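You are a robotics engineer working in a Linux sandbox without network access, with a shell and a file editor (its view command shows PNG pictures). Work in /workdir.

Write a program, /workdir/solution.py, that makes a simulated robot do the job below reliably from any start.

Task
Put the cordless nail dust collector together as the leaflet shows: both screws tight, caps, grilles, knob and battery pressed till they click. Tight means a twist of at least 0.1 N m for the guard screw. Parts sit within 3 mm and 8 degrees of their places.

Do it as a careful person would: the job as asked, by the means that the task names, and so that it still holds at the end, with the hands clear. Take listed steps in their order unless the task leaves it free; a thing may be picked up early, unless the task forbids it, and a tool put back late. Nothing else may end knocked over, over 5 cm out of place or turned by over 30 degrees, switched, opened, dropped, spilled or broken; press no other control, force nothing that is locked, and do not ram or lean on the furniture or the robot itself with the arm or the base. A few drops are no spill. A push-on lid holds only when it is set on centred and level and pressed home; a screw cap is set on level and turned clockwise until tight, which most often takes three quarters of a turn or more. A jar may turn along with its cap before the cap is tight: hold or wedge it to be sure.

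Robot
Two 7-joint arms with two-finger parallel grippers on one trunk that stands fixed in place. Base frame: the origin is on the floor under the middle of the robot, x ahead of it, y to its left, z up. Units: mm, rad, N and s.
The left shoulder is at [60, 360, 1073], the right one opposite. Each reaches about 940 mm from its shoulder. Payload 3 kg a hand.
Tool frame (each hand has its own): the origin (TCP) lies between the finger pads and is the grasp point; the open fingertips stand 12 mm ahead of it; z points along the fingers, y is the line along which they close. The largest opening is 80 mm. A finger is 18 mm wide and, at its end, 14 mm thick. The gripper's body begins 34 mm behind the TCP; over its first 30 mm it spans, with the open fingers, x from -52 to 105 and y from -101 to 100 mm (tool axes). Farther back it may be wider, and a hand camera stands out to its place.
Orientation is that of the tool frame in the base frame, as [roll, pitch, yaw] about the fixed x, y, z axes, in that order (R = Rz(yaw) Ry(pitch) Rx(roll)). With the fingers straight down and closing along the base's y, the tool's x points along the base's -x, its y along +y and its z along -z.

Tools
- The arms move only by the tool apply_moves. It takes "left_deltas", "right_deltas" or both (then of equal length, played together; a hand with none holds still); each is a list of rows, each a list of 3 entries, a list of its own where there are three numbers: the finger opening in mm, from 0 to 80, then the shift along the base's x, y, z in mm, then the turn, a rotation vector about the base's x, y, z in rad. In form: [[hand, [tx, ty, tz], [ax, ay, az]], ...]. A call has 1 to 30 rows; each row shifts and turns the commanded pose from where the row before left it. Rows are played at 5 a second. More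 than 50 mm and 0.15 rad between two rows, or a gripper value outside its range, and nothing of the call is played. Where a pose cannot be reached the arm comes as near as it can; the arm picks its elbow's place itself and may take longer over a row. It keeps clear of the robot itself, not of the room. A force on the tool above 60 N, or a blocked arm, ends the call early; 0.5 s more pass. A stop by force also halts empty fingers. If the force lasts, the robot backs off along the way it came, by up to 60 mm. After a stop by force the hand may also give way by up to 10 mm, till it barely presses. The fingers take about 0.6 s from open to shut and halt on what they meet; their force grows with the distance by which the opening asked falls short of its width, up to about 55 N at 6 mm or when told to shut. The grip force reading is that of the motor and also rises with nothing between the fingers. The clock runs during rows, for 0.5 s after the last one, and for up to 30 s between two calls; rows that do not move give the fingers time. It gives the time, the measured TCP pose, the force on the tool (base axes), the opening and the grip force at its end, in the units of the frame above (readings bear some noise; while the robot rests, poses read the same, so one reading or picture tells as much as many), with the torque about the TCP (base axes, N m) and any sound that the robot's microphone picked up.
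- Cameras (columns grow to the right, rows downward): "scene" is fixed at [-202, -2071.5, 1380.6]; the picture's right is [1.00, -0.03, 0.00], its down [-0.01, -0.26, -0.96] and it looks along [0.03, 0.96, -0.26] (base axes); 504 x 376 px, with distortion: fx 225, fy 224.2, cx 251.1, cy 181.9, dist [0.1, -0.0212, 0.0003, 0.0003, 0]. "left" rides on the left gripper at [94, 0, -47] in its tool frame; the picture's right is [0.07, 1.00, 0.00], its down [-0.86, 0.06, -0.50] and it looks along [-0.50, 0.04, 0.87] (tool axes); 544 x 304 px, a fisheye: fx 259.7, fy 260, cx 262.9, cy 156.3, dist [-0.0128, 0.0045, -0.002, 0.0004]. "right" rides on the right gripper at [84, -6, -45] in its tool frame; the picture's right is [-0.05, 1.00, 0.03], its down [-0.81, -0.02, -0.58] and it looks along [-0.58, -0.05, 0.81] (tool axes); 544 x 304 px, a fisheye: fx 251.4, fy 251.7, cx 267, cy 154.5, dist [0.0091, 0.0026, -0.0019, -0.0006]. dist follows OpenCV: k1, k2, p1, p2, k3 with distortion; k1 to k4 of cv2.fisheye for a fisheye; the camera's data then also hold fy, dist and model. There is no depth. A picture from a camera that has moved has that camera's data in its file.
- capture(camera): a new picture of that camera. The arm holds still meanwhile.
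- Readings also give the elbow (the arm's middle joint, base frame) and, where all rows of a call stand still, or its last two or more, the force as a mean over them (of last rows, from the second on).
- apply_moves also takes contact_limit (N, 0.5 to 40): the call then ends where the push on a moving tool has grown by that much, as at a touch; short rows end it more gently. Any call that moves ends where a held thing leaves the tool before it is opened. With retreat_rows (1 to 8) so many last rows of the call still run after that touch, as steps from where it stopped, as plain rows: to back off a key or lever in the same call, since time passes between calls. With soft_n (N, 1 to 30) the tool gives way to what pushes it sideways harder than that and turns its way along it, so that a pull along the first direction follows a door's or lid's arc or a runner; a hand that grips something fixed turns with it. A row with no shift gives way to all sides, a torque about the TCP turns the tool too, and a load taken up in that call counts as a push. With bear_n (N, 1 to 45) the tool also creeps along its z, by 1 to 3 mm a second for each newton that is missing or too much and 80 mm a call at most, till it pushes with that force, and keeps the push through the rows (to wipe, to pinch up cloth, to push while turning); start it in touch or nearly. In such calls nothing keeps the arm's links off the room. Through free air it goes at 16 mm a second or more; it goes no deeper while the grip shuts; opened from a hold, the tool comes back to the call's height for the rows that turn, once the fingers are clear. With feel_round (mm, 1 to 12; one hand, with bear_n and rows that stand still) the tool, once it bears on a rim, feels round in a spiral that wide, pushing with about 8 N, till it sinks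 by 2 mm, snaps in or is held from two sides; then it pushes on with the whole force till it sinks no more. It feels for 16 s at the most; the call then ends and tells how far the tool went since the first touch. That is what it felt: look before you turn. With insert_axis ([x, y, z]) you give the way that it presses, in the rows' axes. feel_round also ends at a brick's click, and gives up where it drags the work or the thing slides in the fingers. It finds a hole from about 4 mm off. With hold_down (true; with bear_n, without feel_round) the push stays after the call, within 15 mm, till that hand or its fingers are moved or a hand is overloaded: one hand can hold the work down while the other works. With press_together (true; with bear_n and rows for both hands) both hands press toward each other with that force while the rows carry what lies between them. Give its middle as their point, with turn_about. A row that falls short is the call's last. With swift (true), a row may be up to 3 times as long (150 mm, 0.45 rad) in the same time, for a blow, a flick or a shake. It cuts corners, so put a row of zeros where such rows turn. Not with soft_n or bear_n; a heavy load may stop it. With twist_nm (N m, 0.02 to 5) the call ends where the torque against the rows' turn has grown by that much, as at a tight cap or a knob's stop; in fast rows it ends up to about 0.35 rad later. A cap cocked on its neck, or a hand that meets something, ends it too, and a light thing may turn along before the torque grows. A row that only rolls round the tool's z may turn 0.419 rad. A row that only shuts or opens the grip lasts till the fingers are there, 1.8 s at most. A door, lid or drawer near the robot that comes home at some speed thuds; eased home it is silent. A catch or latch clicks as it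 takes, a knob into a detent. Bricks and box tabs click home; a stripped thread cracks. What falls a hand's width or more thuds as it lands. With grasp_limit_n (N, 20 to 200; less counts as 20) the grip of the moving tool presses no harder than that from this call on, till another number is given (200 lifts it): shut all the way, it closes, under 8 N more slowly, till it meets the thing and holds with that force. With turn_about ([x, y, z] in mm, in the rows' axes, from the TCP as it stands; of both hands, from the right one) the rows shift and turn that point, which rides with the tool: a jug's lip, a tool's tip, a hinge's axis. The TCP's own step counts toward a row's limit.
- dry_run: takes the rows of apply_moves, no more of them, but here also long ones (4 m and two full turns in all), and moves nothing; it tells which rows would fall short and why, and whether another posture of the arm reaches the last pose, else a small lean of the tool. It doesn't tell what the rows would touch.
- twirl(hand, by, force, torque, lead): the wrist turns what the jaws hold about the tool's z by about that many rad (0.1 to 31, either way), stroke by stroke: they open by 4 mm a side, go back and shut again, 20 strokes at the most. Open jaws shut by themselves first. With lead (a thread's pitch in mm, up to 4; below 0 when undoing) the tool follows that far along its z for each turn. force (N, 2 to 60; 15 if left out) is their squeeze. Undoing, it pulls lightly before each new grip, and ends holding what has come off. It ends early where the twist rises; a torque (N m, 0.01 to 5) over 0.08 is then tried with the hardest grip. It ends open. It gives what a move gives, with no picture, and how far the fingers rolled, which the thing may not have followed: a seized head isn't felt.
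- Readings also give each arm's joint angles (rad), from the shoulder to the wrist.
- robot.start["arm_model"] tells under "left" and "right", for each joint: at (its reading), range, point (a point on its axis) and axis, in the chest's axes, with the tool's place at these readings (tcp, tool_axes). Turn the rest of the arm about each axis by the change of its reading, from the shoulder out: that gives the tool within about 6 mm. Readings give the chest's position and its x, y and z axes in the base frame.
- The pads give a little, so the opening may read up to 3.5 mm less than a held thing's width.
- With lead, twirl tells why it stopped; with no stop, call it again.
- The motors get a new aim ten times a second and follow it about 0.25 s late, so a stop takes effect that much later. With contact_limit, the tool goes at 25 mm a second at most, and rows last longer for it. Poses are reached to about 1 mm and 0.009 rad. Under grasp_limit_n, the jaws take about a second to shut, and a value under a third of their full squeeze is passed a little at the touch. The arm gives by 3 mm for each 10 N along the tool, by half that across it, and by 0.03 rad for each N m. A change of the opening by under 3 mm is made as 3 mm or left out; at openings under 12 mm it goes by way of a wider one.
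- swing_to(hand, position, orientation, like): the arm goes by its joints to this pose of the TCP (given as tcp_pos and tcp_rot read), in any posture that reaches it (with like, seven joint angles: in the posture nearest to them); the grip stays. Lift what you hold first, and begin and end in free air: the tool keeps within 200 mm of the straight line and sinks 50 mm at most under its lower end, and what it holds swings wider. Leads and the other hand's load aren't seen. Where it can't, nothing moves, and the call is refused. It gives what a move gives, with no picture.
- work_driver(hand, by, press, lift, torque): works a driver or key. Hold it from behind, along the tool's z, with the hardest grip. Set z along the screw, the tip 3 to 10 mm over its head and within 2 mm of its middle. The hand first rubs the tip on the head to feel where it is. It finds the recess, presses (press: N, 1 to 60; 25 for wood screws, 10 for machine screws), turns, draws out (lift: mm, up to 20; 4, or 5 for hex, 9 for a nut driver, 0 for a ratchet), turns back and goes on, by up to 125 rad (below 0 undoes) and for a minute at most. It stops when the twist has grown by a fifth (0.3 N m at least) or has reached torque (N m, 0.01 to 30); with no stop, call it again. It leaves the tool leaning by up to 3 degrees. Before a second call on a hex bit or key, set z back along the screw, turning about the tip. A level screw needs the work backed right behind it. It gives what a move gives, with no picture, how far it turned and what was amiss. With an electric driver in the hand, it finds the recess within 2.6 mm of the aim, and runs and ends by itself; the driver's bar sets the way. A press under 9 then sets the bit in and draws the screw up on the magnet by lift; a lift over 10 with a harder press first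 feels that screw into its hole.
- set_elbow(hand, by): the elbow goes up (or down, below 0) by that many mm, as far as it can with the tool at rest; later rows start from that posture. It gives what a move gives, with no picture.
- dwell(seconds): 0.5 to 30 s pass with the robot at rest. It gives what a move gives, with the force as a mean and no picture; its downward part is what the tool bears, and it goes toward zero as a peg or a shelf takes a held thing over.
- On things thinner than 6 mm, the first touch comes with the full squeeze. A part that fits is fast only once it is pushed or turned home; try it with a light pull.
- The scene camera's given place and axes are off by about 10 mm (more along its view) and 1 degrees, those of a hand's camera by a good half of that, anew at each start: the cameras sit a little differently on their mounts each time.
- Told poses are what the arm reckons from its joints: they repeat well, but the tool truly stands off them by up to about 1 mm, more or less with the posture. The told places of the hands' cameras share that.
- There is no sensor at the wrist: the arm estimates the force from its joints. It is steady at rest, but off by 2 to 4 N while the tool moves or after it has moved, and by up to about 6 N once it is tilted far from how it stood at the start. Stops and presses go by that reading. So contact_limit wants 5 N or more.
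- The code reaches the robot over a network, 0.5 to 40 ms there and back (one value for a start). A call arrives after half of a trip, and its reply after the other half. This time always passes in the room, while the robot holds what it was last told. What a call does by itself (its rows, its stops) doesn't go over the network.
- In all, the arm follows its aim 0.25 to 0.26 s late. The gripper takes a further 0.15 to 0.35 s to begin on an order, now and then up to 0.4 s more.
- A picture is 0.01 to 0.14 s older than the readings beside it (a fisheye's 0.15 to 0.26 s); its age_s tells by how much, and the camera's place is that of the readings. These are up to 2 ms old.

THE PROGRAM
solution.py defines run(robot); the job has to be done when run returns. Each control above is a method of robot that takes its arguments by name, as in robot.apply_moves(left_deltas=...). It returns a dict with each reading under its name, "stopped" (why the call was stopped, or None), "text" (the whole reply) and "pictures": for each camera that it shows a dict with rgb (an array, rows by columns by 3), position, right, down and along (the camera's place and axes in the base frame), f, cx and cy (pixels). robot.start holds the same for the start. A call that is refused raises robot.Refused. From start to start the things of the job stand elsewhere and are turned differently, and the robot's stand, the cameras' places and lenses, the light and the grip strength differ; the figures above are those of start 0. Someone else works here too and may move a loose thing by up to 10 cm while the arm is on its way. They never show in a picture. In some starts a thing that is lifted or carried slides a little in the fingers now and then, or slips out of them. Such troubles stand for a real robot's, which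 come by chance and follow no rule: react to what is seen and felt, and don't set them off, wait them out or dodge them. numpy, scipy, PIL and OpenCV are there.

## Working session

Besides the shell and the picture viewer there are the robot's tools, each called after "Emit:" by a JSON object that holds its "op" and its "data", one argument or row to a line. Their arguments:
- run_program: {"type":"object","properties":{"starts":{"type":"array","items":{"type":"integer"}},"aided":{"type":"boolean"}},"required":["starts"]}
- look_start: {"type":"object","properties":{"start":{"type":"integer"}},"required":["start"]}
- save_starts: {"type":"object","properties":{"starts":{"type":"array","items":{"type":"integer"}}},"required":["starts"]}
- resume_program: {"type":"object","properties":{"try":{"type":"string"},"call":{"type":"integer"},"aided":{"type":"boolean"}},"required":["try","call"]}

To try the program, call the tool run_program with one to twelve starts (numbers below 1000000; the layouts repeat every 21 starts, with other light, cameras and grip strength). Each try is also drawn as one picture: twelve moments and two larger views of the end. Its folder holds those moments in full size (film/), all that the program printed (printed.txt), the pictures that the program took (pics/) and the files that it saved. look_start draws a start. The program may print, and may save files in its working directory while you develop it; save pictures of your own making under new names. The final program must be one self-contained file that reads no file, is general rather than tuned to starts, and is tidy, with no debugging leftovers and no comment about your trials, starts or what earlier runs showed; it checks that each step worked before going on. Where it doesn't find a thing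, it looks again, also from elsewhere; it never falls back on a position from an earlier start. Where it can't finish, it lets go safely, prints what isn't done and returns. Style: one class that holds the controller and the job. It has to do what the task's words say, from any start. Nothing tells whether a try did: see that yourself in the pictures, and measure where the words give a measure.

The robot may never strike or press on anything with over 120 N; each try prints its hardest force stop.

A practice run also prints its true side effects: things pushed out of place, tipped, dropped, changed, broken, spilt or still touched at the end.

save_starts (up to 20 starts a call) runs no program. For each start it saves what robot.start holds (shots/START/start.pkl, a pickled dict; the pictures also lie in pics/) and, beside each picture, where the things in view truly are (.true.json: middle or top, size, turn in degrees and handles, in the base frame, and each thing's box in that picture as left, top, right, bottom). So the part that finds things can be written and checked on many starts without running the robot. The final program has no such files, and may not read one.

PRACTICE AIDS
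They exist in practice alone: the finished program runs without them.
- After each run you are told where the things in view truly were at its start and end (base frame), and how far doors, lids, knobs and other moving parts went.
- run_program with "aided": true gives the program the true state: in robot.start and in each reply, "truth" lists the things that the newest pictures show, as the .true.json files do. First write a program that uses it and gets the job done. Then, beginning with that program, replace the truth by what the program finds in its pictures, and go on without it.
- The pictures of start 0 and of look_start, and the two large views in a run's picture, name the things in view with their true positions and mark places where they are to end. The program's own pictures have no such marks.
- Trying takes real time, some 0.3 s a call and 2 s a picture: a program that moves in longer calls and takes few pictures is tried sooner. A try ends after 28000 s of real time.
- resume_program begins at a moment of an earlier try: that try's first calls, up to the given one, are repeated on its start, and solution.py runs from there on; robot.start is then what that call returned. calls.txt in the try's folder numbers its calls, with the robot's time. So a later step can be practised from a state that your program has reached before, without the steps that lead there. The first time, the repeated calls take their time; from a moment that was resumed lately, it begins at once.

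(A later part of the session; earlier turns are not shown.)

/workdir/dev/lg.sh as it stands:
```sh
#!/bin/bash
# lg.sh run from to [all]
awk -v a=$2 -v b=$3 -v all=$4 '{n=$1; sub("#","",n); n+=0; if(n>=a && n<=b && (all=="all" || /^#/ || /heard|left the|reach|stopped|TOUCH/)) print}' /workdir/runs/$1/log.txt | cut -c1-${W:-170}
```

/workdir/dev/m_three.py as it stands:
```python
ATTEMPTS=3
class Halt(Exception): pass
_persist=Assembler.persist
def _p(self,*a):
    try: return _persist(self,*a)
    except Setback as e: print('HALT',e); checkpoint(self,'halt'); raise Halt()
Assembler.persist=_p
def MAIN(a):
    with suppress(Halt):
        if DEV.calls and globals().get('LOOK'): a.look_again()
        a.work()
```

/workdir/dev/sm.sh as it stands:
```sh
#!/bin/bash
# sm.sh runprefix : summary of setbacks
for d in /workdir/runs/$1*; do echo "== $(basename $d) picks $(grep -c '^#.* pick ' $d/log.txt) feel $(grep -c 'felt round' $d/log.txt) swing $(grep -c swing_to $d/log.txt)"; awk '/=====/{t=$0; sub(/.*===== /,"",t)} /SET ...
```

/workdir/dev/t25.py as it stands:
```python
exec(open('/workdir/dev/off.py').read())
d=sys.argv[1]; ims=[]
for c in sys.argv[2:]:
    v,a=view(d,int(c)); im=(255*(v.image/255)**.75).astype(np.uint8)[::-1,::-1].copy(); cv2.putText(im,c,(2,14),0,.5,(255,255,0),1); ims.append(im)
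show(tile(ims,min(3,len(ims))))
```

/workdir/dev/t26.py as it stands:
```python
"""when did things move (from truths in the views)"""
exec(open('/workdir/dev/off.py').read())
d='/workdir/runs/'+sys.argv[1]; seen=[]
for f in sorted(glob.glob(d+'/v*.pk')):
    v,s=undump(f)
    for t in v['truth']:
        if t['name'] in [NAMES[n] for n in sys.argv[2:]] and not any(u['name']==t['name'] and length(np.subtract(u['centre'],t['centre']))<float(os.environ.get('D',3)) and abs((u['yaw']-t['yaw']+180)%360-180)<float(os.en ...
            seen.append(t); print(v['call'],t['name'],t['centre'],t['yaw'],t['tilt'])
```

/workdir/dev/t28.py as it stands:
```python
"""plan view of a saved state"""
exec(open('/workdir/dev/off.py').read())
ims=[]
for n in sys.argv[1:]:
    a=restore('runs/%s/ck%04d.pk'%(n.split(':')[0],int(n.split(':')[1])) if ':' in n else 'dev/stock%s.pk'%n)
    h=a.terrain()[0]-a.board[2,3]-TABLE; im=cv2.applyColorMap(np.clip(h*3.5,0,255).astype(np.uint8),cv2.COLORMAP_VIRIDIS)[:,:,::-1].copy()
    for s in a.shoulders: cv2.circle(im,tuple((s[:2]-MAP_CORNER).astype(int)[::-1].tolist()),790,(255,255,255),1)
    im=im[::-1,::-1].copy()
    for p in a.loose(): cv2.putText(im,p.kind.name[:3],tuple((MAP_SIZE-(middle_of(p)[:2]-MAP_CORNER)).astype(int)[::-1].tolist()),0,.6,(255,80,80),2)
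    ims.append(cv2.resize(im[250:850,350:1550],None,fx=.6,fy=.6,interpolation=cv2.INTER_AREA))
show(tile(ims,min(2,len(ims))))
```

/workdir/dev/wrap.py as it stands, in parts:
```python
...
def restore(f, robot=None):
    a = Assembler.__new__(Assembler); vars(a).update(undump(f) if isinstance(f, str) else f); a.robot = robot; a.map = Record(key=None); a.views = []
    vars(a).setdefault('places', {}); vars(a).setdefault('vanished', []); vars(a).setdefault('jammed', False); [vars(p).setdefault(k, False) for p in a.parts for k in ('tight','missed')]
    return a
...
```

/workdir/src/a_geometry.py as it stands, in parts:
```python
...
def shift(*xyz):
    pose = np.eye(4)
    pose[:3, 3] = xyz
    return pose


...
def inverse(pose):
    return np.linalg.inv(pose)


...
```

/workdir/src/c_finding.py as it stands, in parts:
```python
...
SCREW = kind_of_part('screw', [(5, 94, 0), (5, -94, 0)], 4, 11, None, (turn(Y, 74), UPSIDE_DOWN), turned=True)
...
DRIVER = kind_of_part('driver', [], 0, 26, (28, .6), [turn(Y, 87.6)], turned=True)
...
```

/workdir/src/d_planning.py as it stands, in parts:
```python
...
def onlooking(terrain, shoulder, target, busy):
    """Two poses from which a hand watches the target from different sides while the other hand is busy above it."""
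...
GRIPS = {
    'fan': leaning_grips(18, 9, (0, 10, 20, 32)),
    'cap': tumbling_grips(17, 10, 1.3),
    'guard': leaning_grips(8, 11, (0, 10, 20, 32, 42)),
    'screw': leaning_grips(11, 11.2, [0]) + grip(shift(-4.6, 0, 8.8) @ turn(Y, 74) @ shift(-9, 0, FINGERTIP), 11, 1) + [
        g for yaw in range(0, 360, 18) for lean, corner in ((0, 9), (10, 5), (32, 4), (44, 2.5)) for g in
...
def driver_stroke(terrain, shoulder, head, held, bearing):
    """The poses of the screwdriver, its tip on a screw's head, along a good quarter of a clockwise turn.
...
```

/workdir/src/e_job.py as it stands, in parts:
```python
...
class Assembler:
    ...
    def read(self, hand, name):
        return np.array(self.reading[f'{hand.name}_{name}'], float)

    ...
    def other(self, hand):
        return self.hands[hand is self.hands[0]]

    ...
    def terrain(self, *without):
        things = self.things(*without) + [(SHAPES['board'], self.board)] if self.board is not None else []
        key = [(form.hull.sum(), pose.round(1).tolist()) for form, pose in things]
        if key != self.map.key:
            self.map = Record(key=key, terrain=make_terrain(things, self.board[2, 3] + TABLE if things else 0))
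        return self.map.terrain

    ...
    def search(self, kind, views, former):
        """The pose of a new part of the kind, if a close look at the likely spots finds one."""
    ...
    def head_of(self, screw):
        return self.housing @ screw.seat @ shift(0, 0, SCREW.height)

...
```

```bash
cd /workdir && cp dev/final_054.py solution.py; dev/sm.sh 056; for r in 69 27 90; do D=1.5 A=8 python3 dev/t26.py 056_start$r screw | grep -v "\-51[0-9]\|\-50[0-9]" | head -6; done; grep -h "pressed.*from [2-9]\|pressed.*from [12][0-9]" runs/056_start{68,72,73,74,75}/log.txt | cut -c1-100;  grep "its limit" runs/056*/log.txt | cut -c1-190
```

```text
== 056_start27 picks 9 feel 1 swing 4
[fit screw 2] #301 SETBACK it is no longer there
[fit screw 2]   334 r n7 t734/1382 [885.3 -49.2 769.9] w19.8/0 conta=8 the right forearm leant on something, up to 79 N|hardest press of base, trunk or arm so far: 
[fit screw 2] #335 SETBACK the fingers met something
[fit screw 2]   371 r n9 t844/1526 [879.4 -50.4 783.6] w22.0/0 the right forearm leant on something, up to 29 N|hardest press of base, trunk or arm so far: 78 N||st
[fit screw 2]   375 r n2 t858/1538 [878.4 -48.9 784.8] w22.0/0 the right forearm leant on something, up to 26 N|hardest press of base, trunk or arm so far: 78 N||st
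[fit screw 2] #375 SETBACK the arm does not get there
[fit screw 2]   410 r n7 t964/1691 [886.3 -47.4 773.6] w20.2/0 conta=8 the right forearm leant on something, up to 68 N|hardest press of base, trunk or arm so far: 
[fit screw 2] #411 SETBACK the fingers met something
[fit screw 2]   447 r n9 t1074/1837 [878.8 -49.8 784. ] w22.0/0 the right forearm leant on something, up to 23 N|hardest press of base, trunk or arm so far: 78 N||s
[fit screw 2] #451 SETBACK the arm does not get there
== 056_start68 picks 18 feel 2 swing 1
[fit guard 1] #194 SETBACK it slipped out of the fingers
[fit grille 1] #668 SETBACK it slipped out of the fingers
[fit grille 2] #714 SETBACK it slipped out of the fingers
[fit knob 1] #808 SETBACK it slipped out of the fingers
== 056_start69 picks 7 feel 0 swing 1
[fit guard 1] #206 SETBACK it slipped out of the fingers
[fit screw 1] #301 SETBACK a screw is nowhere to be seen
[fit screw 1] #368 SETBACK a screw is nowhere to be seen
[fit screw 1] #434 SETBACK a screw is nowhere to be seen
[fit screw 1] #502 SETBACK a screw is nowhere to be seen
[fit screw 1] #568 SETBACK a screw is nowhere to be seen
== 056_start72 picks 19 feel 2 swing 0
[fit fan 1] #56 SETBACK it is no longer there
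[fit guard 1] #200 SETBACK it slipped out of the fingers
[fit grille 1] #658 SETBACK it slipped out of the fingers
[fit grille 2] #704 SETBACK it slipped out of the fingers
[fit grille 2] #738 SETBACK it is not in its seat
[fit knob 1] #846 SETBACK it slipped out of the fingers
[fit knob 1] #984 SETBACK it slipped out of the fingers
== 056_start73 picks 22 feel 1 swing 2
[draw the board nearer] #61 SETBACK give rows for one hand, or as many for the one as for the other
[fit guard 1] #211 SETBACK it slipped out of the fingers
[fit grille 1] #602 SETBACK it slipped out of the fingers
[fit grille 1] #636 SETBACK it is not in its seat
[fit grille 1] #665 SETBACK it is not in its seat
[fit grille 1] #714 SETBACK the grip missed
[fit grille 2] #783 SETBACK it slipped out of the fingers
[fit knob 1] #911 SETBACK it slipped out of the fingers
[fit knob 1] #962 SETBACK it slipped out of the fingers
== 056_start74 picks 14 feel 1 swing 1
[find the parts] #92 SETBACK a screw is nowhere to be seen
[fit guard 1] #291 SETBACK it slipped out of the fingers
[tighten the screws] #607 SETBACK it slipped out of the fingers
[tighten the screws] #664 SETBACK no hand can get at it
[tighten the screws] #702 SETBACK no hand can get at it
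[tighten the screws] #742 SETBACK no hand can get at it
[tighten the screws] #780 SETBACK no hand can get at it
== 056_start75 picks 18 feel 0 swing 0
[fit guard 1] #186 SETBACK it slipped out of the fingers
[fit grille 1] #667 SETBACK it slipped out of the fingers
[fit grille 2] #735 SETBACK it slipped out of the fingers
[fit knob 1] #824 SETBACK it slipped out of the fingers
== 056_start90 picks 20 feel 2 swing 0
[fit screw 2] #308 SETBACK it is no longer there
[fit filter 2] #604 SETBACK it is no longer there
[fit filter 2] #643 SETBACK a filter is nowhere to be seen
[fit grille 1] #717 SETBACK a grille is nowhere to be seen
7 guard screw [871.0, -44.0, 744.0] 25.0 74
21 guard screw [872.0, -46.0, 744.0] -28.0 72
90 guard screw [880.0, -47.0, 732.0] -87.0 75
7 guard screw [871.0, -44.0, 744.0] 25.0 74
21 guard screw [872.0, -45.0, 744.0] -27.0 72
93 guard screw [881.0, -47.0, 732.0] 49.0 74
216 guard screw [616.0, -33.0, 824.0] 123.0 2
218 guard screw [616.0, -33.0, 799.0] 123.0 2
223 guard screw [616.0, -33.0, 789.0] 123.0 0
7 guard screw [871.0, -44.0, 744.0] 25.0 74
21 guard screw [872.0, -45.0, 744.0] -25.0 73
38 guard screw [871.0, -45.0, 744.0] -15.0 74
87 guard screw [861.0, -43.0, 732.0] -48.0 74
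223 guard screw [635.0, -34.0, 823.0] 104.0 5
225 guard screw [635.0, -34.0, 800.0] 104.0 5
#701 pressed -0.34 ['snap'] from 4.36
#747 pressed -0.54 ['snap'] from 4.26
#796 pressed -0.24 ['snap'] from 7.76
#242 pressed -0.28 [] from 7.12
#737 pressed 4.62 [] from 4.72
#769 pressed -0.08 ['snap'] from 4.02
#834 pressed 0.12 ['snap'] from 8.82
#635 pressed 4.06 [] from 4.26
#664 pressed 3.47 [] from 4.67
#899 pressed 0.06 ['snap'] from 14.06
#234 pressed 0.09 [] from 6.89
runs/056_start68/log.txt:  895 l n1 t1926/3535 [714.6   2.6 820.9] F [1. 0. 2.] M-0.22 w0.0/46 |stopped in row 1 (left hand): the force on the tool passed its limit at 60 N (the readings are
runs/056_start72/log.txt:  765 r n1 t1651/3205 [ 724.4 -202.7  815.4] F [ 1.  1. -2.] M0.07 w9.9/0 |stopped in row 1 (right hand): the force on the tool passed its limit at 60 N (the reading
runs/056_start73/log.txt:  633 r n1 t1312/2559 [673.4 -52.4 821. ] F [ 0. -0.  2.] M0.02 w0.0/0 |stopped in row 1 (right hand): the force on the tool passed its limit at 60 N (the readings a
runs/056_start73/log.txt:  635 r n3 t1316/2579 [671.4 -52.6 821.7] F [ 1. -2.  6.] M-0.07 w0.0/0 bear_=12 feel_=3 the right tool went since the first touch: [-1.3, 0.1, 0.3]||stopped in row 
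runs/056_start73/log.txt:  662 l n1 t1396/2795 [674.1 -50.5 822.8] F [-2.  0.  1.] M-0.16 w0.0/0 |stopped in row 1 (left hand): the force on the tool passed its limit at 60 N (the readings a
runs/056_start73/log.txt:  664 l n3 t1401/2819 [672.9 -52.3 822.1] F [-3. -1.  2.] M-0.28 w0.0/0 bear_=12 feel_=3 the left tool went since the first touch: [0.6, 0.4, -0.1]||stopped in row 3grep: warning: stray \ before -
grep: warning: stray \ before -
grep: warning: stray \ before -
```

```bash
cd /workdir; W=170 dev/lg.sh 056_start74 560 705 | grep -v "find \(fan\|cap\|filter\|grille\|battery\|knob\)" | cut -c1-210; python3 dev/t28.py 056_start74:785
```

```text
#572 twists -0.10 -0.09 -0.08 -0.09 -0.13 -0.26 -0.11 -0.10 -0.23 0.03 -0.03 0.03 -0.24 -0.08 -0.25 -0.09 -0.10 -0.31 -0.19 -0.10 0.05 -0.28 -0.15 -0.16 [-0.1  0.4  0.6  
#580 tip 0.60 [ 8.9 -9.2  2. ] [-4.5 -4.9 -0.1] driver@[671.  -6. 917.] err[1.1 0.6 5.2] t7/78
#580 housing 5 0.71 [ 0.4 -0.1 -0.1  0.   0.1  0. ] housing@[657. -98. 768.] err[ 0.7 -1.3  0.2] t0/0
  582 r n12 t1412/2428 [679.5 -18.1 968.9] F [-1. -1.  1.] M-0.22 w28.0/42 conta=6 TOUCH9
  607 r n1 t1430/2482 [657.6 -13.3 963.5] F [1. 0. 3.] M-0.11 w0.0/25 stopped in row 1 (right hand): the held thing left the tool; the commanded pose is now the measured 
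#607 SETBACK it slipped out of the fingers
#628 housing 5 0.53 [-0.4  0.8 -0.3  0.   0.1  0. ] housing@[656. -97. 768.] err[-6.6 -3.5 -0. ] t0/0
#628 board board@[651.6 -97.1 743.8] t0
#628 find driver 0.40 0.18 0 driver@[814.  83. 753.] err[ 4.4 -1.9 -4.7] t89/3
#628 find rest 0.94 0.93 0.51 rest@[669. 148. 758.] err[ 0.3 -0.6  0.5] t1/0
#633 inspect 0 driver@[671.  -6. 899.] err[-139.2  -90.9  140.8] t0/3
#638 inspect 0.61 driver@[814.  83. 753.] err[ 4.3 -1.8 -5.2] t89/3
#642 inspect 0.80 driver@[814.  83. 754.] err[ 4.3 -2.1 -3.9] t90/3
#642 plan driver 11.86 left 20 [-84. 288. -32.] <[856.  63. 759.] [  0. -23.] -26> <[717. 291. 762.] [ 14. -17.] 39>
#644 pick driver left <[856.  63. 759.] [  0. -23.] -26> 0.41 94 [ 0.2 -0.6 -0.7] driver@[814.  83. 754.] err[ 4.3 -2.1 -3.9] t90/3
#657 inspect 0.74 driver@[682. 260. 754.] err[ 3.9  2.5 -2.8] t87/0
#657 plan driver 2.43 left 2 direct <[733. 300. 761.] [-20.  25.] 39> <[673.  -2. 959.] [-45.  33.] -126>
#660 pick driver left <[733. 300. 761.] [-20.  25.] 39> 0.57 103 [-0.5  1.2  0.7] driver@[682. 260. 756.] err[ 3.9  2.5 -1.4] t88/0
#664 SETBACK no hand can get at it
#690 housing 5 0.54 [ 5.2  3.6  0.2  0.  -0.1 -2.6] housing@[662. -94. 768.] err[-1.  -0.4  0.4] t0/0
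#690 board board@[651.7 -97.  743.8] t0
#690 find driver 0.71 0.70 0 driver@[683. 258. 754.] err[ 2.8  2.8 -2.9] t87/0
#690 find rest 0.94 0.94 0.49 rest@[669. 148. 758.] err[ 0.2 -0.5  0.4] t0/0
#695 inspect 0.75 driver@[684. 258. 755.] err[ 3.5  3.3 -2.4] t87/0
#695 plan driver 2.70 left 4 direct <[734. 299. 761.] [-16.  20.] 39> <[682.   0. 959.] [-54.  30.] -118>
#698 pick driver left <[734. 299. 761.] [-16.  20.] 39> 0.65 97 [0.2 0.1 0.6] driver@[684. 258. 756.] err[ 3.5  3.3 -1.4] t88/0
#702 SETBACK no hand can get at it
```

View /workdir/v/a.png

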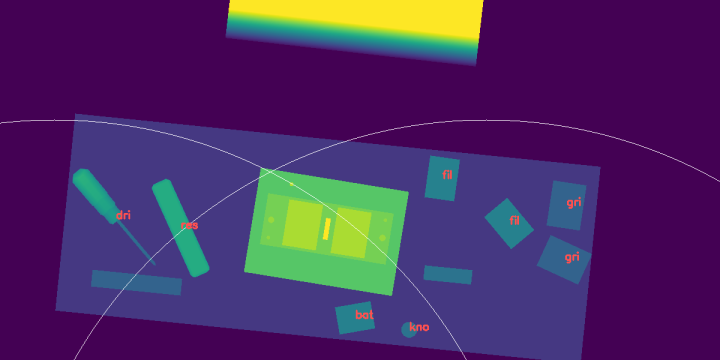

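```bash
cd /workdir && W=150 dev/lg.sh 056_start74 478 582 all | grep -v "n1 t" | cut -c1-230; cat > dev/t60.py <<'E'
exec(open('/workdir/dev/off.py').read())
for f in sys.argv[1:]:
  a=restore(f)
  for hand in a.hands:
    for s in [p for p in a.parts if p.kind is SCREW]:
        o=[]
        for way in (0,2,4):
          for b in (55,35,15):
            held=inverse(GRIPS['driver'][way].tool); head=a.head_of(s); d=[p for p in a.parts if p.kind is DRIVER][0]; T=a.terrain(d)
            st=driver_stroke(T,hand.shoulder,head,held,b); busy=shift(0,0,22)@st.choice[0]@inverse(held)
            o.append('%.0f/%.0f'%(st.cost,onlooking(T,a.other(hand).shoulder,head[:3,3],busy).cost))
        print(hand.name,head[:2,3],*o)
E
python3 dev/t60.py runs/056_start74/ck0785.pk
```

```text
  478 r n2 t1232/2106 [ 651.9 -190.9  803.2] F [-1.  0.  1.] M-0.11 w17.2/0 conta=8 
  479 r n2 t1233/2110 [ 651.7 -191.1  803.4] F [-1.  0.  1.] M-0.17 w9.2/20 grasp=20 
  480 r n9 t1236/2119 [ 651.7 -191.7  802.9] F [-2.  0.  2.] M-0.23 w9.2/20 
  481 r n2 t1237/2121 [ 651.7 -191.7  802.9] F [-1.  1.  1.] M-0.17 w17.2/0 
  482 r n12 t1240/2123 [ 652.3 -191.3  810.2] F [-0.  0.  1.] M-0.04 w17.2/0 
  483 r n2 t1240/2124 [ 651.8 -190.9  803.1] F [-0.  1.  1.] M-0.17 w17.2/0 conta=8 
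  484 r n2 t1242/2127 [ 651.6 -191.   802.8] F [-0.  1.  1.] M-0.14 w9.6/21 grasp=20 
  485 r n9 t1244/2137 [ 651.9 -191.6  802.5] F [0. 1. 0.] M0.03 w9.6/21 
  486 r n2 t1246/2139 [ 651.9 -191.6  802.5] F [0. 0. 0.] M-0.06 w16.8/0 
  487 r n12 t1249/2141 [ 651.4 -191.3  809.2] F [-1.  0. -1.] M-0.07 w16.8/0 
  488 r n2 t1250/2142 [ 651.8 -191.6  802. ] F [-0.  0. -1.] M-0.11 w16.8/0 conta=8 
  489 r n2 t1251/2146 [ 651.9 -191.5  802.2] F [-0.  1. -0.] M-0.11 w9.6/20 grasp=20 
  490 r n9 t1253/2154 [ 651.7 -191.1  801.7] F [-2. -0.  2.] M-0.26 w9.2/20 
  491 r n2 t1255/2156 [ 651.8 -191.2  801.7] F [-1. -0.  1.] M-0.21 w17.2/0 
  492 r n12 t1258/2159 [ 651.7 -190.6  808.6] F [0. 1. 1.] M-0.18 w17.2/0 
  493 r n2 t1258/2159 [ 651.5 -190.9  801.5] F [0. 0. 1.] M-0.04 w17.2/0 conta=8 
  494 r n2 t1260/2163 [ 651.4 -190.9  801.6] F [0. 0. 1.] M-0.05 w9.6/21 grasp=20 
  495 r n9 t1263/2172 [ 651.9 -191.8  801.1] F [-3. -2.  1.] M-0.12 w9.6/21 
  496 r n2 t1264/2174 [ 651.7 -190.8  801.5] F [-0.  0.  1.] M-0.18 w16.4/0 
  497 r n12 t1267/2177 [ 651.6 -191.2  808.7] F [-0.  2.  1.] M-0.18 w16.4/0 
  498 r n2 t1268/2178 [ 651.8 -191.8  801.6] F [-1.  1.  1.] M-0.10 w16.4/0 conta=8 
  499 r n2 t1270/2181 [ 651.9 -191.7  801.6] F [-1.  1.  0.] M-0.08 w9.2/22 grasp=20 
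  500 r n9 t1272/2188 [ 651.4 -190.9  801.4] F [-0. -1.  0.] M-0.12 w9.6/23 
  501 r n2 t1273/2190 [ 651.4 -190.9  801.4] F [-0. -1. -0.] M-0.08 w16.8/0 
  502 r n12 t1276/2192 [ 651.8 -190.9  808.3] F [-1.  2.  0.] M-0.17 w16.8/0 
  503 r n2 t1277/2193 [ 651.7 -191.   801.9] F [-1.  1.  0.] M-0.04 w16.8/0 conta=8 
  504 r n2 t1278/2196 [ 651.5 -191.   801.8] F [-1.  0.  0.] M-0.11 w9.2/23 grasp=20 
  505 r n9 t1281/2203 [ 651.7 -191.4  801.4] F [-1.  1.  1.] M-0.18 w9.6/20 
  506 r n2 t1282/2205 [ 651.7 -191.5  801.5] F [-1.  0.  1.] M-0.21 w16.8/0 
  507 r n12 t1285/2208 [ 651.8 -191.7  808. ] F [-1.  0. -1.] M-0.30 w16.8/0 
  508 r n2 t1286/2208 [ 652.  -191.7  800.8] F [0. 1. 0.] M-0.05 w16.8/0 conta=8 
  509 r n2 t1287/2211 [ 652.1 -191.7  800.9] F [0. 1. 0.] M-0.04 w9.2/23 grasp=20 
  510 r n9 t1290/2219 [ 651.9 -191.3  800.9] F [-1. -1.  0.] M-0.27 w9.6/20 
  511 r n2 t1291/2221 [ 651.9 -191.3  800.9] F [-2. -0.  0.] M-0.26 w16.8/0 
  512 r n12 t1294/2223 [ 651.4 -191.3  807.8] F [-0.  0.  0.] M-0.27 w16.8/0 
  513 r n2 t1295/2224 [ 651.8 -191.1  801. ] F [-1. -1.  1.] M-0.18 w16.8/0 conta=8 
  514 r n2 t1296/2225 [ 651.8 -191.1  801. ] F [-1. -1.  1.] M-0.16 w24.8/0 
  515 r n2 t1297/2226 [ 651.9 -191.2  825.3] F [ 0. -1.  0.] M-0.18 w24.8/0 
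  516 r n5 t1300/2228 [ 652.  -190.8  828.8] F [-1.  0.  1.] M-0.25 w0.0/33 
  517 r n5 t1301/2229 [ 651.9 -191.2  806.4] F [0. 1. 0.] M-0.14 w0.0/32 conta=8 
  518 r n8 t1303/2233 [ 651.7 -191.1  804. ] F [0. 1. 0.] M-0.10 w0.0/32 conta=6 TOUCH6
#518 proud 0.22
#518 ===== tighten the screws
  519 r n12 t1306/2237 [ 411.2 -306.6  873.8] F [-0.  0.  0.] M-0.14 w79.6/0 
  521 r n10 t1309/2240 [ 623.8 -343.6  874.2] F [-0. -0. -0.] M0.01 w79.6/0 
#522 inspect 0.73 driver@[ 509. -369.  754.] err[-0.2  4.6 -3.1] t87/0
  523 r n10 t1315/2248 [ 410.8 -304.   879.2] F [-0.  1.  0.] M-0.07 w79.6/0 
  525 r n10 t1317/2251 [ 623.1 -341.4  878.7] F [-1. -0. -1.] M-0.15 w79.6/0 
#526 inspect 0.74 driver@[ 509. -370.  754.] err[-0.3  4.4 -2.6] t87/0
#526 plan driver 1.66 right 1 direct <[ 515. -298.  761.] [-37.   4.] 85> <[672.  -6. 966.] [41. 28.] 124>
  527 r n8 t1326/2263 [ 515.5 -297.9  793.1] F [-1. -0.  0.] M-0.18 w40.8/0 
#528 pick driver right <[ 515. -298.  761.] [-37.   4.] 85> 0.65 121 [-0.2  0.9 -0.3] driver@[ 509. -370.  756.] err[-0.3  4.4 -1.4] t88/0
  529 r n7 t1328/2265 [ 515.7 -298.   760.8] F [0. 1. 0.] M-0.11 w40.8/0 conta=8 
  530 r n2 t1329/2268 [ 515.7 -297.9  760.8] F [1. 1. 1.] M-0.09 w32.8/42 grasp=200 
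  531 r n3 t1330/2270 [ 515.6 -298.3  785. ] F [-1.  0. -2.] M0.01 w28.8/42 
  532 r n29 t1337/2277 [672.3  -5.3 988.4] F [-1. -1.  1.] M-0.03 w28.8/42 
  533 l n16 t1342/2282 [634.7  90.1 901.1] F [ 1.  0. -0.] M-0.10 w79.6/0 
  535 l n7 t1344/2285 [575.7  29.2 902.1] F [1. 1. 1.] M-0.08 w79.6/0 
  537 l n7 t1346/2288 [635.4  90.4 901.5] F [ 2.  1. -1.] M-0.11 w79.6/0 
  538 l n16 t1350/2292 [ 598.3  520.5 1009.5] F [-0.  0.  0.] M0.14 w79.6/0 
#538 tip 0.50 [-23.5  20.2   1. ] [4.6 7.  0. ] driver@[660.   8. 916.] err[ 3.5 -1.   3.8] t8/90
#538 housing 5 0.69 [ 0.2 -1.  -0.3  0.1 -0.  -0.2] housing@[656. -98. 768.] err[ 0.4 -1.2 -0.1] t0/0
  539 r n3 t1358/2309 [675.4 -13.3 982.2] F [-1. -1.  1.] M-0.11 w28.4/42 
  540 r n12 t1360/2314 [674.8 -13.2 972. ] F [-1.  0.  2.] M-0.09 w28.4/42 conta=6 TOUCH9
  568 r n2 t1381/2371 [662.3  -8.5 980.7] F [ 0. -0. -0.] M-0.29 w28.4/42 
#572 twists -0.10 -0.09 -0.08 -0.09 -0.13 -0.26 -0.11 -0.10 -0.23 0.03 -0.03 0.03 -0.24 -0.08 -0.25 -0.09 -0.10 -0.31 -0.19 -0.10 0.05 -0.28 -0.15 -0.
  573 r n22 t1389/2380 [674.7 -12.2 991.5] F [-2.  2.  0.] M0.03 w28.4/41 
  574 r n6 t1391/2383 [673.4 -12.8 989.6] F [ 0. -0. -0.] M-0.17 w28.4/42 
  575 l n16 t1394/2387 [635.3  88.8 901.6] F [ 2.  1. -0.] M-0.07 w79.6/0 
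  577 l n7 t1396/2390 [575.8  29.3 900.7] F [ 1.  0. -0.] M0.01 w79.6/0 
  579 l n7 t1398/2393 [635.3  89.4 901.3] F [ 2. -0.  0.] M-0.13 w79.6/0 
  580 l n16 t1402/2397 [ 598.8  520.1 1009.8] F [-0. -0. -0.] M0.10 w79.6/0 
#580 tip 0.60 [ 8.9 -9.2  2. ] [-4.5 -4.9 -0.1] driver@[671.  -6. 917.] err[1.1 0.6 5.2] t7/78
#580 housing 5 0.71 [ 0.4 -0.1 -0.1  0.   0.1  0. ] housing@[657. -98. 768.] err[ 0.7 -1.3  0.2] t0/0
  581 r n2 t1410/2424 [679.9 -18.1 979.1] F [0. 0. 0.] M0.05 w28.4/42 
  582 r n12 t1412/2428 [679.5 -18.1 968.9] F [-1. -1.  1.] M-0.22 w28.0/42 conta=6 TOUCH9
left [683.12  -2.48] 2/inf 2/inf 2/inf 4/inf 4/inf 4/inf 6/inf 6/inf 7/inf
left [ 652.9  -188.03] 2/inf 1/inf 1/inf 2/inf 2/inf 2/inf 6/inf 6/inf 6/inf
right [683.12  -2.48] 2/7 2/7 2/7 4/7 4/7 4/7 6/7 6/7 6/7
right [ 652.9  -188.03] 1/7 2/7 2/7 2/7 2/7 3/7 2/7 2/7 3/7
```

```bash
cd /workdir && cat > dev/t61.py <<'E'
"""width changes while holding; wrong housing fits"""
import sys,glob,re,collections,numpy as np
H=[];n=collections.Counter()
for f in sorted(glob.glob('/workdir/runs/%s/log.txt'%sys.argv[1])):
    L=open(f).read().split('\n'); run=f.split('/')[-2]
    for i,l in enumerate(L):
        m=re.match(r'#(\d+) housing (\d+) ([\d.]+) .*err\[(.*?)\]',l)
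        if m: H.append((int(m[2]),float(m[3]),np.hypot(*map(float,m[4].split()[:2])),run+':'+m[1]))
        m=re.match(r'#(\d+) pick (\w+)',l)
        if not m: continue
        ws=[];end='';direct='direct' in ''.join(x for x in L[i-8:i] if ' plan ' in x)[-200:]
        for k in L[i+1:i+200]:
            w=re.search(r'^  \d+ (\w) .* w([\d.]+)/(\d+)',k)
            if 'grasp=200' in k: ws=[float(w[2])]; h=w[1]
            elif ws and w and w[1]==h:
                if 'left the tool' in k: end+=' LEFT@%d'%len(ws); break
                if int(w[3])<10: break
                ws.append(float(w[2]))
            if 'SETBACK' in k: end+=k[k.index('K')+1:]; break
            if ' held ' in k or ' tip ' in k: end=end or ' '+re.sub(r' \w+@.*','',k)
        n[m[2]]+=1
        if ws and (np.ptp(ws[:4])>1.1 or m[2]=='driver' and np.ptp(ws)>1): print(run,m[1],m[2],'direct' if direct else 'relay',ws[:4],min(ws),end)
print(n)
H5=[h for h in H if h[0]==5]; s=np.array([h[1] for h in H5]); print(len(s),np.percentile(s,[1,3,10,50]))
print([(h[1],round(h[2],1),h[3]) for h in H5 if h[2]>3 and h[1]>.5])
E
python3 dev/t61.py '0[45][0-9]*' | cut -c1-900
```

```text
045_start15 190 screw relay [14.5, 14.5, 9.4, 9.4] 9.4 
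045_start19 414 driver direct [32.4, 32.4, 32.2, 32.2] 31.3  #423 tip 0.62 [-2.2  0.5  3. ] [ 0.6  0.5 -0. ]
046_start14 369 driver direct [32.2, 32.2, 32.2, 32.2] 30.8  #378 tip 0.61 [-2.6  0.5  1.7] [ 0.8  0.8 -0. ]
046_start42 767 rest direct [35.3, 35.3, 33.5, 33.5] 33.5  #773 held 0.80 33 [-0.2 -0.   0.9] [-0.1 -0.7  0.1]
052_start55 263 screw relay [14.3, 14.3, 8.6, 8.6] 8.6 
055_start68 461 driver direct [32.5, 32.5, 32.5, 32.5] 31.3  #471 tip 0.75 [-3.6  2.7  0.9] [ 0.6  0.8 -0. ]
056_start74 528 driver direct [32.8, 28.8, 28.8, 28.4] 26.8  #538 tip 0.50 [-23.5  20.2   1. ] [4.6 7.  0. ] LEFT@65
Counter({'screw': 248, 'cap': 195, 'fan': 179, 'battery': 154, 'filter': 149, 'grille': 145, 'rest': 117, 'guard': 91, 'driver': 74, 'knob': 72})
3485 [0.57 0.61 0.66 0.74]
[(0.67, np.float64(3.0), '042_start16:460'), (0.6, np.float64(4.7), '042_start2:386'), (0.59, np.float64(3.6), '043_start8:411'), (0.58, np.float64(3.3), '043_start8:443'), (0.64, np.float64(3.4), '047_start22:456'), (0.68, np.float64(3.1), '051_start47:497'), (0.77, np.float64(3.2), '051_start48:458'), (0.69, np.float64(3.6), '055_start73:394'), (0.53, np.float64(7.5), '056_start74:628')]
```

```bash
cd /workdir && W=170 dev/lg.sh 056_start90 596 790 | grep -v "find \(fan\|cap\|battery\|knob\|rest\|driver\)\|housing\|held\|board" | cut -c1-200; python3 dev/t26.py 056_start90 filter grille | head -20; W=190 dev/lg.sh 056_start73 56 63 all
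```

```text
#604 inspect 0 filter@[ 715. -351.  760.] err[-73.9 -17.4 -55.5] t0/15
#604 SETBACK it is no longer there
#625 find filter 0.23 0.20 0.11 filter@[506. 489. 738.] err[-128.6  576.8  -58.3] t2/0
#625 find grille 0.76 0.75 0.56 0.55 grille@[ 743. -495.  746.] err[ 0.   0.6 -0.2] t1/0
#625 find grille 0.56 0.55 0 grille@[ 623. -561.  746.] err[ 0.5  0.9 -0. ] t1/0
#630 inspect 0 filter@[ 715. -351.  760.] err[ 84.1 207.6  -0.5] t0/0
#634 inspect 0 filter@[ 643. -464.  754.] err[12.1 95.3 -6.5] t0/0
#639 inspect 0.34 filter@[530. 458. 727.] err[-104.7  545.8  -68.9] t27/0
#643 inspect 0.32 filter@[458. 311. 760.] err[-176.5  399.2  -36.4] t56/0
#643 SETBACK a filter is nowhere to be seen
#664 find filter 0.41 0.25 filter@[ 626. -562.  751.] err[ -4.8  -2.5 -10. ] t7/0
#664 find grille 0.80 0.80 0.25 0 grille@[ 743. -496.  746.] err[-0.1  0.2 -0.3] t1/0
#664 find grille 0.25 0 0 grille@[ 617. -541.  745.] err[-6.3 20.7 -0.6] t14/0
#668 inspect 0.87 filter@[ 631. -559.  761.] err[-0.2  0.3  0.2] t0/0
#672 inspect 0 grille@[ 623. -561.  751.] err[0.5 0.9 5.5] t0/0
#676 inspect 0.29 grille@[ 609. -559.  742.] err[-13.7   3.5  -3.5] t9/0
#680 inspect 0.37 grille@[ 624. -523.  745.] err[ 0.8 38.8 -0.9] t90/0
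#684 inspect 0.26 grille@[ 645. -581.  745.] err[ 21.6 -19.   -0.6] t0/0
#688 inspect 0.85 filter@[ 631. -559.  761.] err[-0.4  0.2  0.1] t1/0
#688 plan filter 0.04 right 0 direct <[ 630. -559.  773.] [-0. -1.] 84> <[ 633. -170.  808.] [ 0. -0.] 89>
#690 pick filter right <[ 630. -559.  773.] [-0. -1.] 84> 0.75 79 [-0.1 -0.1  0.3] filter@[ 631. -559.  761.] err[-0.4  0.2  0.1] t1/0
#695   slid? 0.57 0.58 [-0.2 -0.  -0.9 -0.6 -0.8  0.2]
#697   slid? 0.55 0.62 [ 1.2 -0.2 -1.4  0.6 -2.9  0.1]
  699 r n6 t1490/2812 [ 632.8 -169.4  809.7] F [-0.  1.  0.] M0.10 w68.9/64 conta=7 TOUCH6
#699 lowered [0.1 0.4 2.8] of 6.00
#704 pushed [-0.   0.3  2.7]
#707 seated 0.76 63 [ 0.5 -0.4  1.5 -2.1 -0.5 -0.4] filter@[ 633. -171.  796.] err[-0.4 -1.  -1.3] t0/2
  710 r n8 t1502/2837 [ 632.9 -171.5  818. ] F [-0. -0. -0.] M-0.08 w0.0/45 conta=6 TOUCH7
#716 pressed -0.87 [] from -0.47
#717 ===== fit grille 1
#717 SETBACK a grille is nowhere to be seen
#738 find grille 0.81 0.81 0.77 grille@[ 743. -496.  746.] err[-0.1 -0.5 -0.1] t1/0
#738 find grille 0.77 0 grille@[ 623. -563.  746.] err[ 0.  -0.6 -0.4] t1/0
#738 plan grille 4.01 right 10 direct <[ 743. -496.  756.] [0. 0.] 85> <[634. -88. 818.] [ 0. -0.] 89>
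#738 plan grille 0.05 right 1 direct <[ 623. -563.  757.] [0. 0.] -40> <[634. -88. 819.] [0. 0.] -1>
#743 inspect 0.82 grille@[ 623. -563.  746.] err[ 0.  -0.7  0.2] t1/0
#743 plan grille 0.05 right 0 direct <[ 623. -563.  757.] [0. 0.] -40> <[634. -88. 819.] [-0. -0.] -1>
#745 pick grille right <[ 623. -563.  757.] [0. 0.] -40> 0.85 237 [-0.6  1.   0.2] grille@[ 623. -563.  746.] err[ 0.  -0.7 -0. ] t0/0
  755 r n5 t1609/3052 [635.9 -88.7 823.2] F [-1.  0.  0.] M-0.04 w55.2/64 conta=7 TOUCH5
#755 lowered [ 0.4 -0.3  3.9] of 4.00
#759 pushed [ 0.1 -0.2 -1. ]
#762 seated 0.82 264 [-0.  -0.2  1.7 -0.2 -0.2 -0.4] grille@[634. -89. 804.] err[-1.1 -0.8 -1.6] t0/0
  765 r n8 t1620/3082 [634.3 -88.  822.7] F [0. 0. 1.] M-0.02 w0.0/44 conta=6 heard: snap|TOUCH7
#765 pressed 0.23 ['snap'] from 0.23
#766 ===== fit grille 2
#770 inspect 0.80 grille@[ 743. -496.  745.] err[-0.1 -0.4 -0.5] t1/0
#770 plan grille 4.01 right 10 direct <[ 743. -496.  756.] [-0.  0.] 85> <[ 633. -171.  818.] [ 0. -0.] 89>
#772 pick grille right <[ 743. -496.  756.] [-0.  0.] 85> 0.82 268 [-0.1 -0.4 -0.3] grille@[ 743. -496.  746.] err[-0.1 -0.4 -0. ] t0/0
  781 r n5 t1646/3120 [ 633.5 -169.2  820.9] F [1. 0. 1.] M-0.02 w75.3/64 conta=7 TOUCH5
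#781 lowered [ 0.5 -0.   3.8] of 4.00
#784 pushed [ 0.5 -0.1  3.8]
  785 r n3 t1652/3139 [ 632.4 -170.3  814.4] F [-1. -0.  2.] M-0.03 w75.3/64 bear_=12 feel_=3 the right tool went since the first touch: [-0.9, -1.1, -6.4]|heard: snap|st
#785 felt round [-0.6 -1.1 -2.7]
#788 seated 0.78 268 [-0.4 -1.2  0.8  0.2 -0.3  0.1] grille@[ 633. -170.  804.] err[-0.2  0.1  0.1] t0/0
3 filter cartridge [808.0, -310.0, 750.0] -176.0 0
3 filter cartridge [787.0, -422.0, 750.0] -79.0 0
3 filter grille [817.0, -501.0, 746.0] -96.0 0
3 filter grille [698.0, -564.0, 746.0] 49.0 0
87 filter cartridge [728.0, -306.0, 750.0] -175.0 0
87 filter cartridge [709.0, -418.0, 750.0] -78.0 0
87 filter grille [743.0, -496.0, 746.0] -95.0 0
87 filter grille [623.0, -562.0, 746.0] 50.0 0
564 filter cartridge [634.0, -89.0, 832.0] -91.0 0
566 filter cartridge [634.0, -88.0, 808.0] -91.0 2
576 filter cartridge [634.0, -88.0, 797.0] -91.0 2
602 filter cartridge [719.0, -293.0, 816.0] 149.0 15
604 filter cartridge [789.0, -334.0, 816.0] 149.0 15
606 filter cartridge [526.0, -502.0, 929.0] 89.0 14
608 filter cartridge [528.0, -252.0, 909.0] 89.0 15
610 filter cartridge [642.0, -183.0, 904.0] 179.0 12
612 filter cartridge [713.0, -225.0, 904.0] -102.0 19
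614 filter cartridge [698.0, -476.0, 919.0] -106.0 24
617 filter cartridge [601.0, -535.0, 1001.0] 90.0 1
628 filter cartridge [631.0, -559.0, 761.0] 84.0 0
  56 l n11 t172/549 [609.  158.2 754.8] F [13.  0.  1.] M-0.18 w0.0/37 
  57 l n11 t175/560 [603.5 157.9 754.9] F [19.  0.  1.] M-0.12 w0.0/37 
  58 l n11 t178/573 [599.  158.2 755.8] F [23. -0.  2.] M-0.20 w0.0/37 
  59 l n11 t181/586 [589.  157.5 755.5] F [16.  0.  3.] M-0.07 w0.0/37 
  60 l n11 t183/598 [585.6 157.8 756. ] F [24.  1.  1.] M-0.02 w0.0/38 
  61 l n11 t186/611 [579.  157.2 755.5] F [23.  1.  2.] M-0.10 w0.0/37 
#61 SETBACK give rows for one hand, or as many for the one as for the other
  62 r n13 t190/624 [ 585.6 -519.7 1004. ] F [-1. -0. -0.] M0.06 w0.0/33 
  63 r n3 t191/629 [ 585.6 -519.6 1003.9] F [-1.  0. -0.] M0.06 w0.0/33 
```

```bash
cd /workdir && W=150 dev/lg.sh 056_start90 550 606 all | grep -v " n1 t" | cut -c1-200; python3 dev/t25.py 056_start90 590 592 594 602 604 606
```

```text
  550 r n9 t1080/1999 [ 392.4 -383.9  878. ] F [0. 1. 1.] M-0.03 w79.5/0 
  552 r n10 t1083/2002 [ 605.5 -347.2  877.4] F [0. 2. 1.] M-0.14 w79.5/0 
#553 inspect 0.75 driver@[ 510. -413.  753.] err[-0.4  4.6 -2.8] t87/0
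#553 ===== fit filter 1
#553 plan filter 4.34 right 10 [  92. -192.  -42.] <[ 728. -305.  759.] [ 0. -0.] 95> <[ 717. -321.  759.] [-0. -0.] -31>
#553 plan filter 0.02 right 0 direct <[ 710. -418.  762.] [-0.  0.] 102> <[634. -90. 808.] [ 0. -0.] 89>
  554 r n10 t1090/2013 [ 701.8 -350.6  823.9] F [ 0. -0.  1.] M-0.05 w79.5/0 
  556 r n6 t1092/2015 [ 771.5 -391.6  824.1] F [ 0. -1.  1.] M-0.11 w79.5/0 
#557 inspect 0.92 filter@[ 709. -418.  750.] err[-0.5 -0.3  0.3] t0/0
#557 plan filter 0.02 right 0 direct <[ 709. -418.  762.] [-0.  0.] 102> <[634. -90. 808.] [ 0. -0.] 89>
  558 r n11 t1096/2020 [ 709.7 -418.5  794.1] F [-0.  0.  1.] M0.16 w79.5/0 
#559 pick filter right <[ 709. -418.  762.] [-0.  0.] 102> 0.82 79 [-0.1 -0.3 -0.4] filter@[ 709. -418.  750.] err[-0.5 -0.3  0.5] t0/0
  560 r n7 t1098/2022 [ 709.4 -417.9  762.9] F [-1. -0.  1.] M0.05 w79.5/0 conta=8 
  561 r n2 t1099/2025 [ 709.5 -418.1  762.8] F [-1.  0.  1.] M0.03 w68.8/64 grasp=200 
  562 r n3 t1100/2027 [ 709.  -417.9  786.1] F [-2.  0.  1.] M-0.19 w68.8/64 
  563 r n23 t1106/2034 [633.5 -89.5 845.1] F [-1. -0.  0.] M-0.05 w68.8/64 
#564   slid? 0.58 0.58 [-0.9 -0.2  0.  -0.4  1.5 -0.2]
#564 held 0.58 57 [-0.5 -0.  -0.1] [-0.5  1.4 -0.2] filter@[634. -89. 833.] err[-0.4 -0.3  0.8] t2/0
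#564 housing 5 0.75 [ 0.3  1.5 -0.5  0.   0.1 -0.1] housing@[ 628. -129.  766.] err[ 0.4 -0.2 -0.5] t0/0
  565 r n4 t1108/2037 [633.7 -88.6 820.5] F [0. 0. 1.] M0.08 w68.8/64 
#566 held 0.61 121 [-0.   0.   0.1] [ 0.2  0.3 -0.1] filter@[634. -88. 808.] err[-0.2  0.   0.2] t0/2
#566 housing 5 0.73 [ 0.   0.1 -0.6  0.   0.1  0. ] housing@[ 628. -129.  766.] err[ 0.4 -0.2 -0.6] t0/0
  567 r n2 t1109/2040 [633.7 -88.7 817.6] F [-0.  0.  0.] M-0.06 w68.8/64 
  568 r n6 t1111/2044 [634.5 -88.7 810.5] F [-1.  0.  2.] M0.12 w68.8/64 conta=7 TOUCH6
#568 lowered [0.5 0.2 2.3] of 6.00
  573 r n2 t1114/2056 [634.2 -88.6 809.4] F [0. 3. 2.] M0.07 w68.8/64 
#573 pushed [0.2 0.3 1.2]
  574 r n2 t1116/2058 [634.1 -88.8 809.2] F [-1.  0.  2.] M0.08 w76.8/0 
  575 r n2 t1117/2059 [633.7 -88.8 833.5] F [-0.  0.  1.] M-0.13 w76.8/0 
#576 housing 5 0.71 [-0.5  0.  -0.5  0.   0.1 -0.1] housing@[ 628. -129.  766.] err[-0.1 -0.1 -0.5] t0/0
#576 seated 0.88 61 [ 0.5 -0.2  0.8  1.6 -0.2 -0. ] filter@[634. -88. 796.] err[-0.4 -0.2 -1. ] t0/2
  577 r n6 t1120/2062 [633.7 -88.4 839.4] F [0. 0. 1.] M-0.02 w0.0/49 
  578 r n4 t1121/2063 [633.9 -88.6 821.8] F [1. 0. 1.] M0.04 w0.0/49 conta=8 
  579 r n8 t1123/2068 [633.8 -88.6 817.9] F [-0.  1.  2.] M0.17 w0.0/49 conta=6 TOUCH7
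  585 r n2 t1127/2084 [633.9 -88.6 817.9] F [-1.  1.  2.] M0.07 w0.0/49 
#585 pressed -0.77 [] from -0.57
  586 r n2 t1128/2086 [633.7 -88.4 847.9] F [0. 2. 1.] M0.07 w0.0/49 
#586 ===== fit filter 2
  587 r n9 t1132/2088 [ 698.1 -245.5  823.9] F [0. 1. 1.] M0.11 w80.0/0 
  589 r n6 t1133/2090 [ 776.9 -258.8  823.4] F [-0.  1.  1.] M-0.01 w80.0/0 
#590 inspect 0.91 filter@[ 728. -306.  750.] err[ 0.3  0.4 -0.1] t1/0
#590 plan filter 4.22 right 10 [  90. -222.  -42.] <[ 728. -306.  759.] [-0.  0.] 95> <[ 715. -351.  759.] [ 0. -0.] 89>
  591 r n8 t1137/2095 [ 728. -306.  791.] F [-2. -1.  1.] M-0.02 w58.0/0 
#592 pick filter right <[ 728. -306.  759.] [-0.  0.] 95> 0.80 77 [-0.3 -0.6 -0.5] filter@[ 728. -306.  750.] err[0.3 0.4 0.5] t0/0
  593 r n7 t1139/2097 [ 728.3 -305.6  759.4] F [-0.  1.  1.] M0.14 w58.0/0 conta=8 
  594 r n2 t1141/2102 [ 728.2 -305.6  759.4] F [-0.  2.  1.] M0.15 w49.0/64 grasp=200 
  595 r n3 t1142/2104 [ 727.7 -305.8  782.7] F [-1. -0.  1.] M0.19 w49.0/64 
  596 r n7 t1144/2107 [ 715.1 -351.4  787.5] F [-0. -0.  0.] M-0.21 w49.0/64 
  597 r n5 t1146/2109 [ 715.2 -351.4  763.3] F [-1.  1.  1.] M-0.06 w49.0/64 conta=8 
  598 r n4 t1147/2111 [ 715.3 -351.4  759.3] F [0. 1. 0.] M0.00 w49.0/64 conta=6 
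  599 r n2 t1148/2114 [ 715.3 -351.4  759.3] F [0. 0. 1.] M-0.15 w56.9/0 
  600 r n2 t1149/2115 [ 715.1 -351.2  782.8] F [ 0.  0. -1.] M-0.09 w56.9/0 
  601 r n10 t1152/2119 [ 707.5 -284.2  824.4] F [-1.  1.  0.] M-0.10 w79.9/0 
  603 r n6 t1154/2122 [ 777.1 -324.3  824.3] F [1. 1. 1.] M-0.02 w79.9/0 
#604 inspect 0 filter@[ 715. -351.  760.] err[-73.9 -17.4 -55.5] t0/15
#604 SETBACK it is no longer there
  605 r n13 t1158/2130 [ 527.8 -486.8  937.1] F [0. 1. 0.] M-0.01 w79.9/0 Traceback (most recent call last):
  File "/workdir/dev/t25.py", line 4, in <module>
    v,a=view(d,int(c)); im=(255*(v.image/255)**.75).astype(np.uint8)[::-1,::-1].copy(); cv2.putText(im,c,(2,14),0,.5,(255,255,0),1); ims.append(im)
        ~~~~^^^^^^^^^^
  File "<string>", line 7, in view
  File "<string>", line 2078, in undump
FileNotFoundError: [Errno 2] No such file or directory: '/workdir/runs/056_start90/v0594.pk'
```

View /workdir/v/a.png

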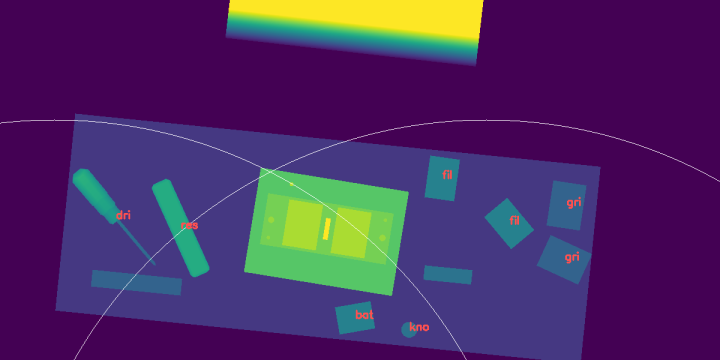

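```bash
cd /workdir && python3 dev/t25.py 056_start90 592 602 604 606
```

```text
(no output)
```

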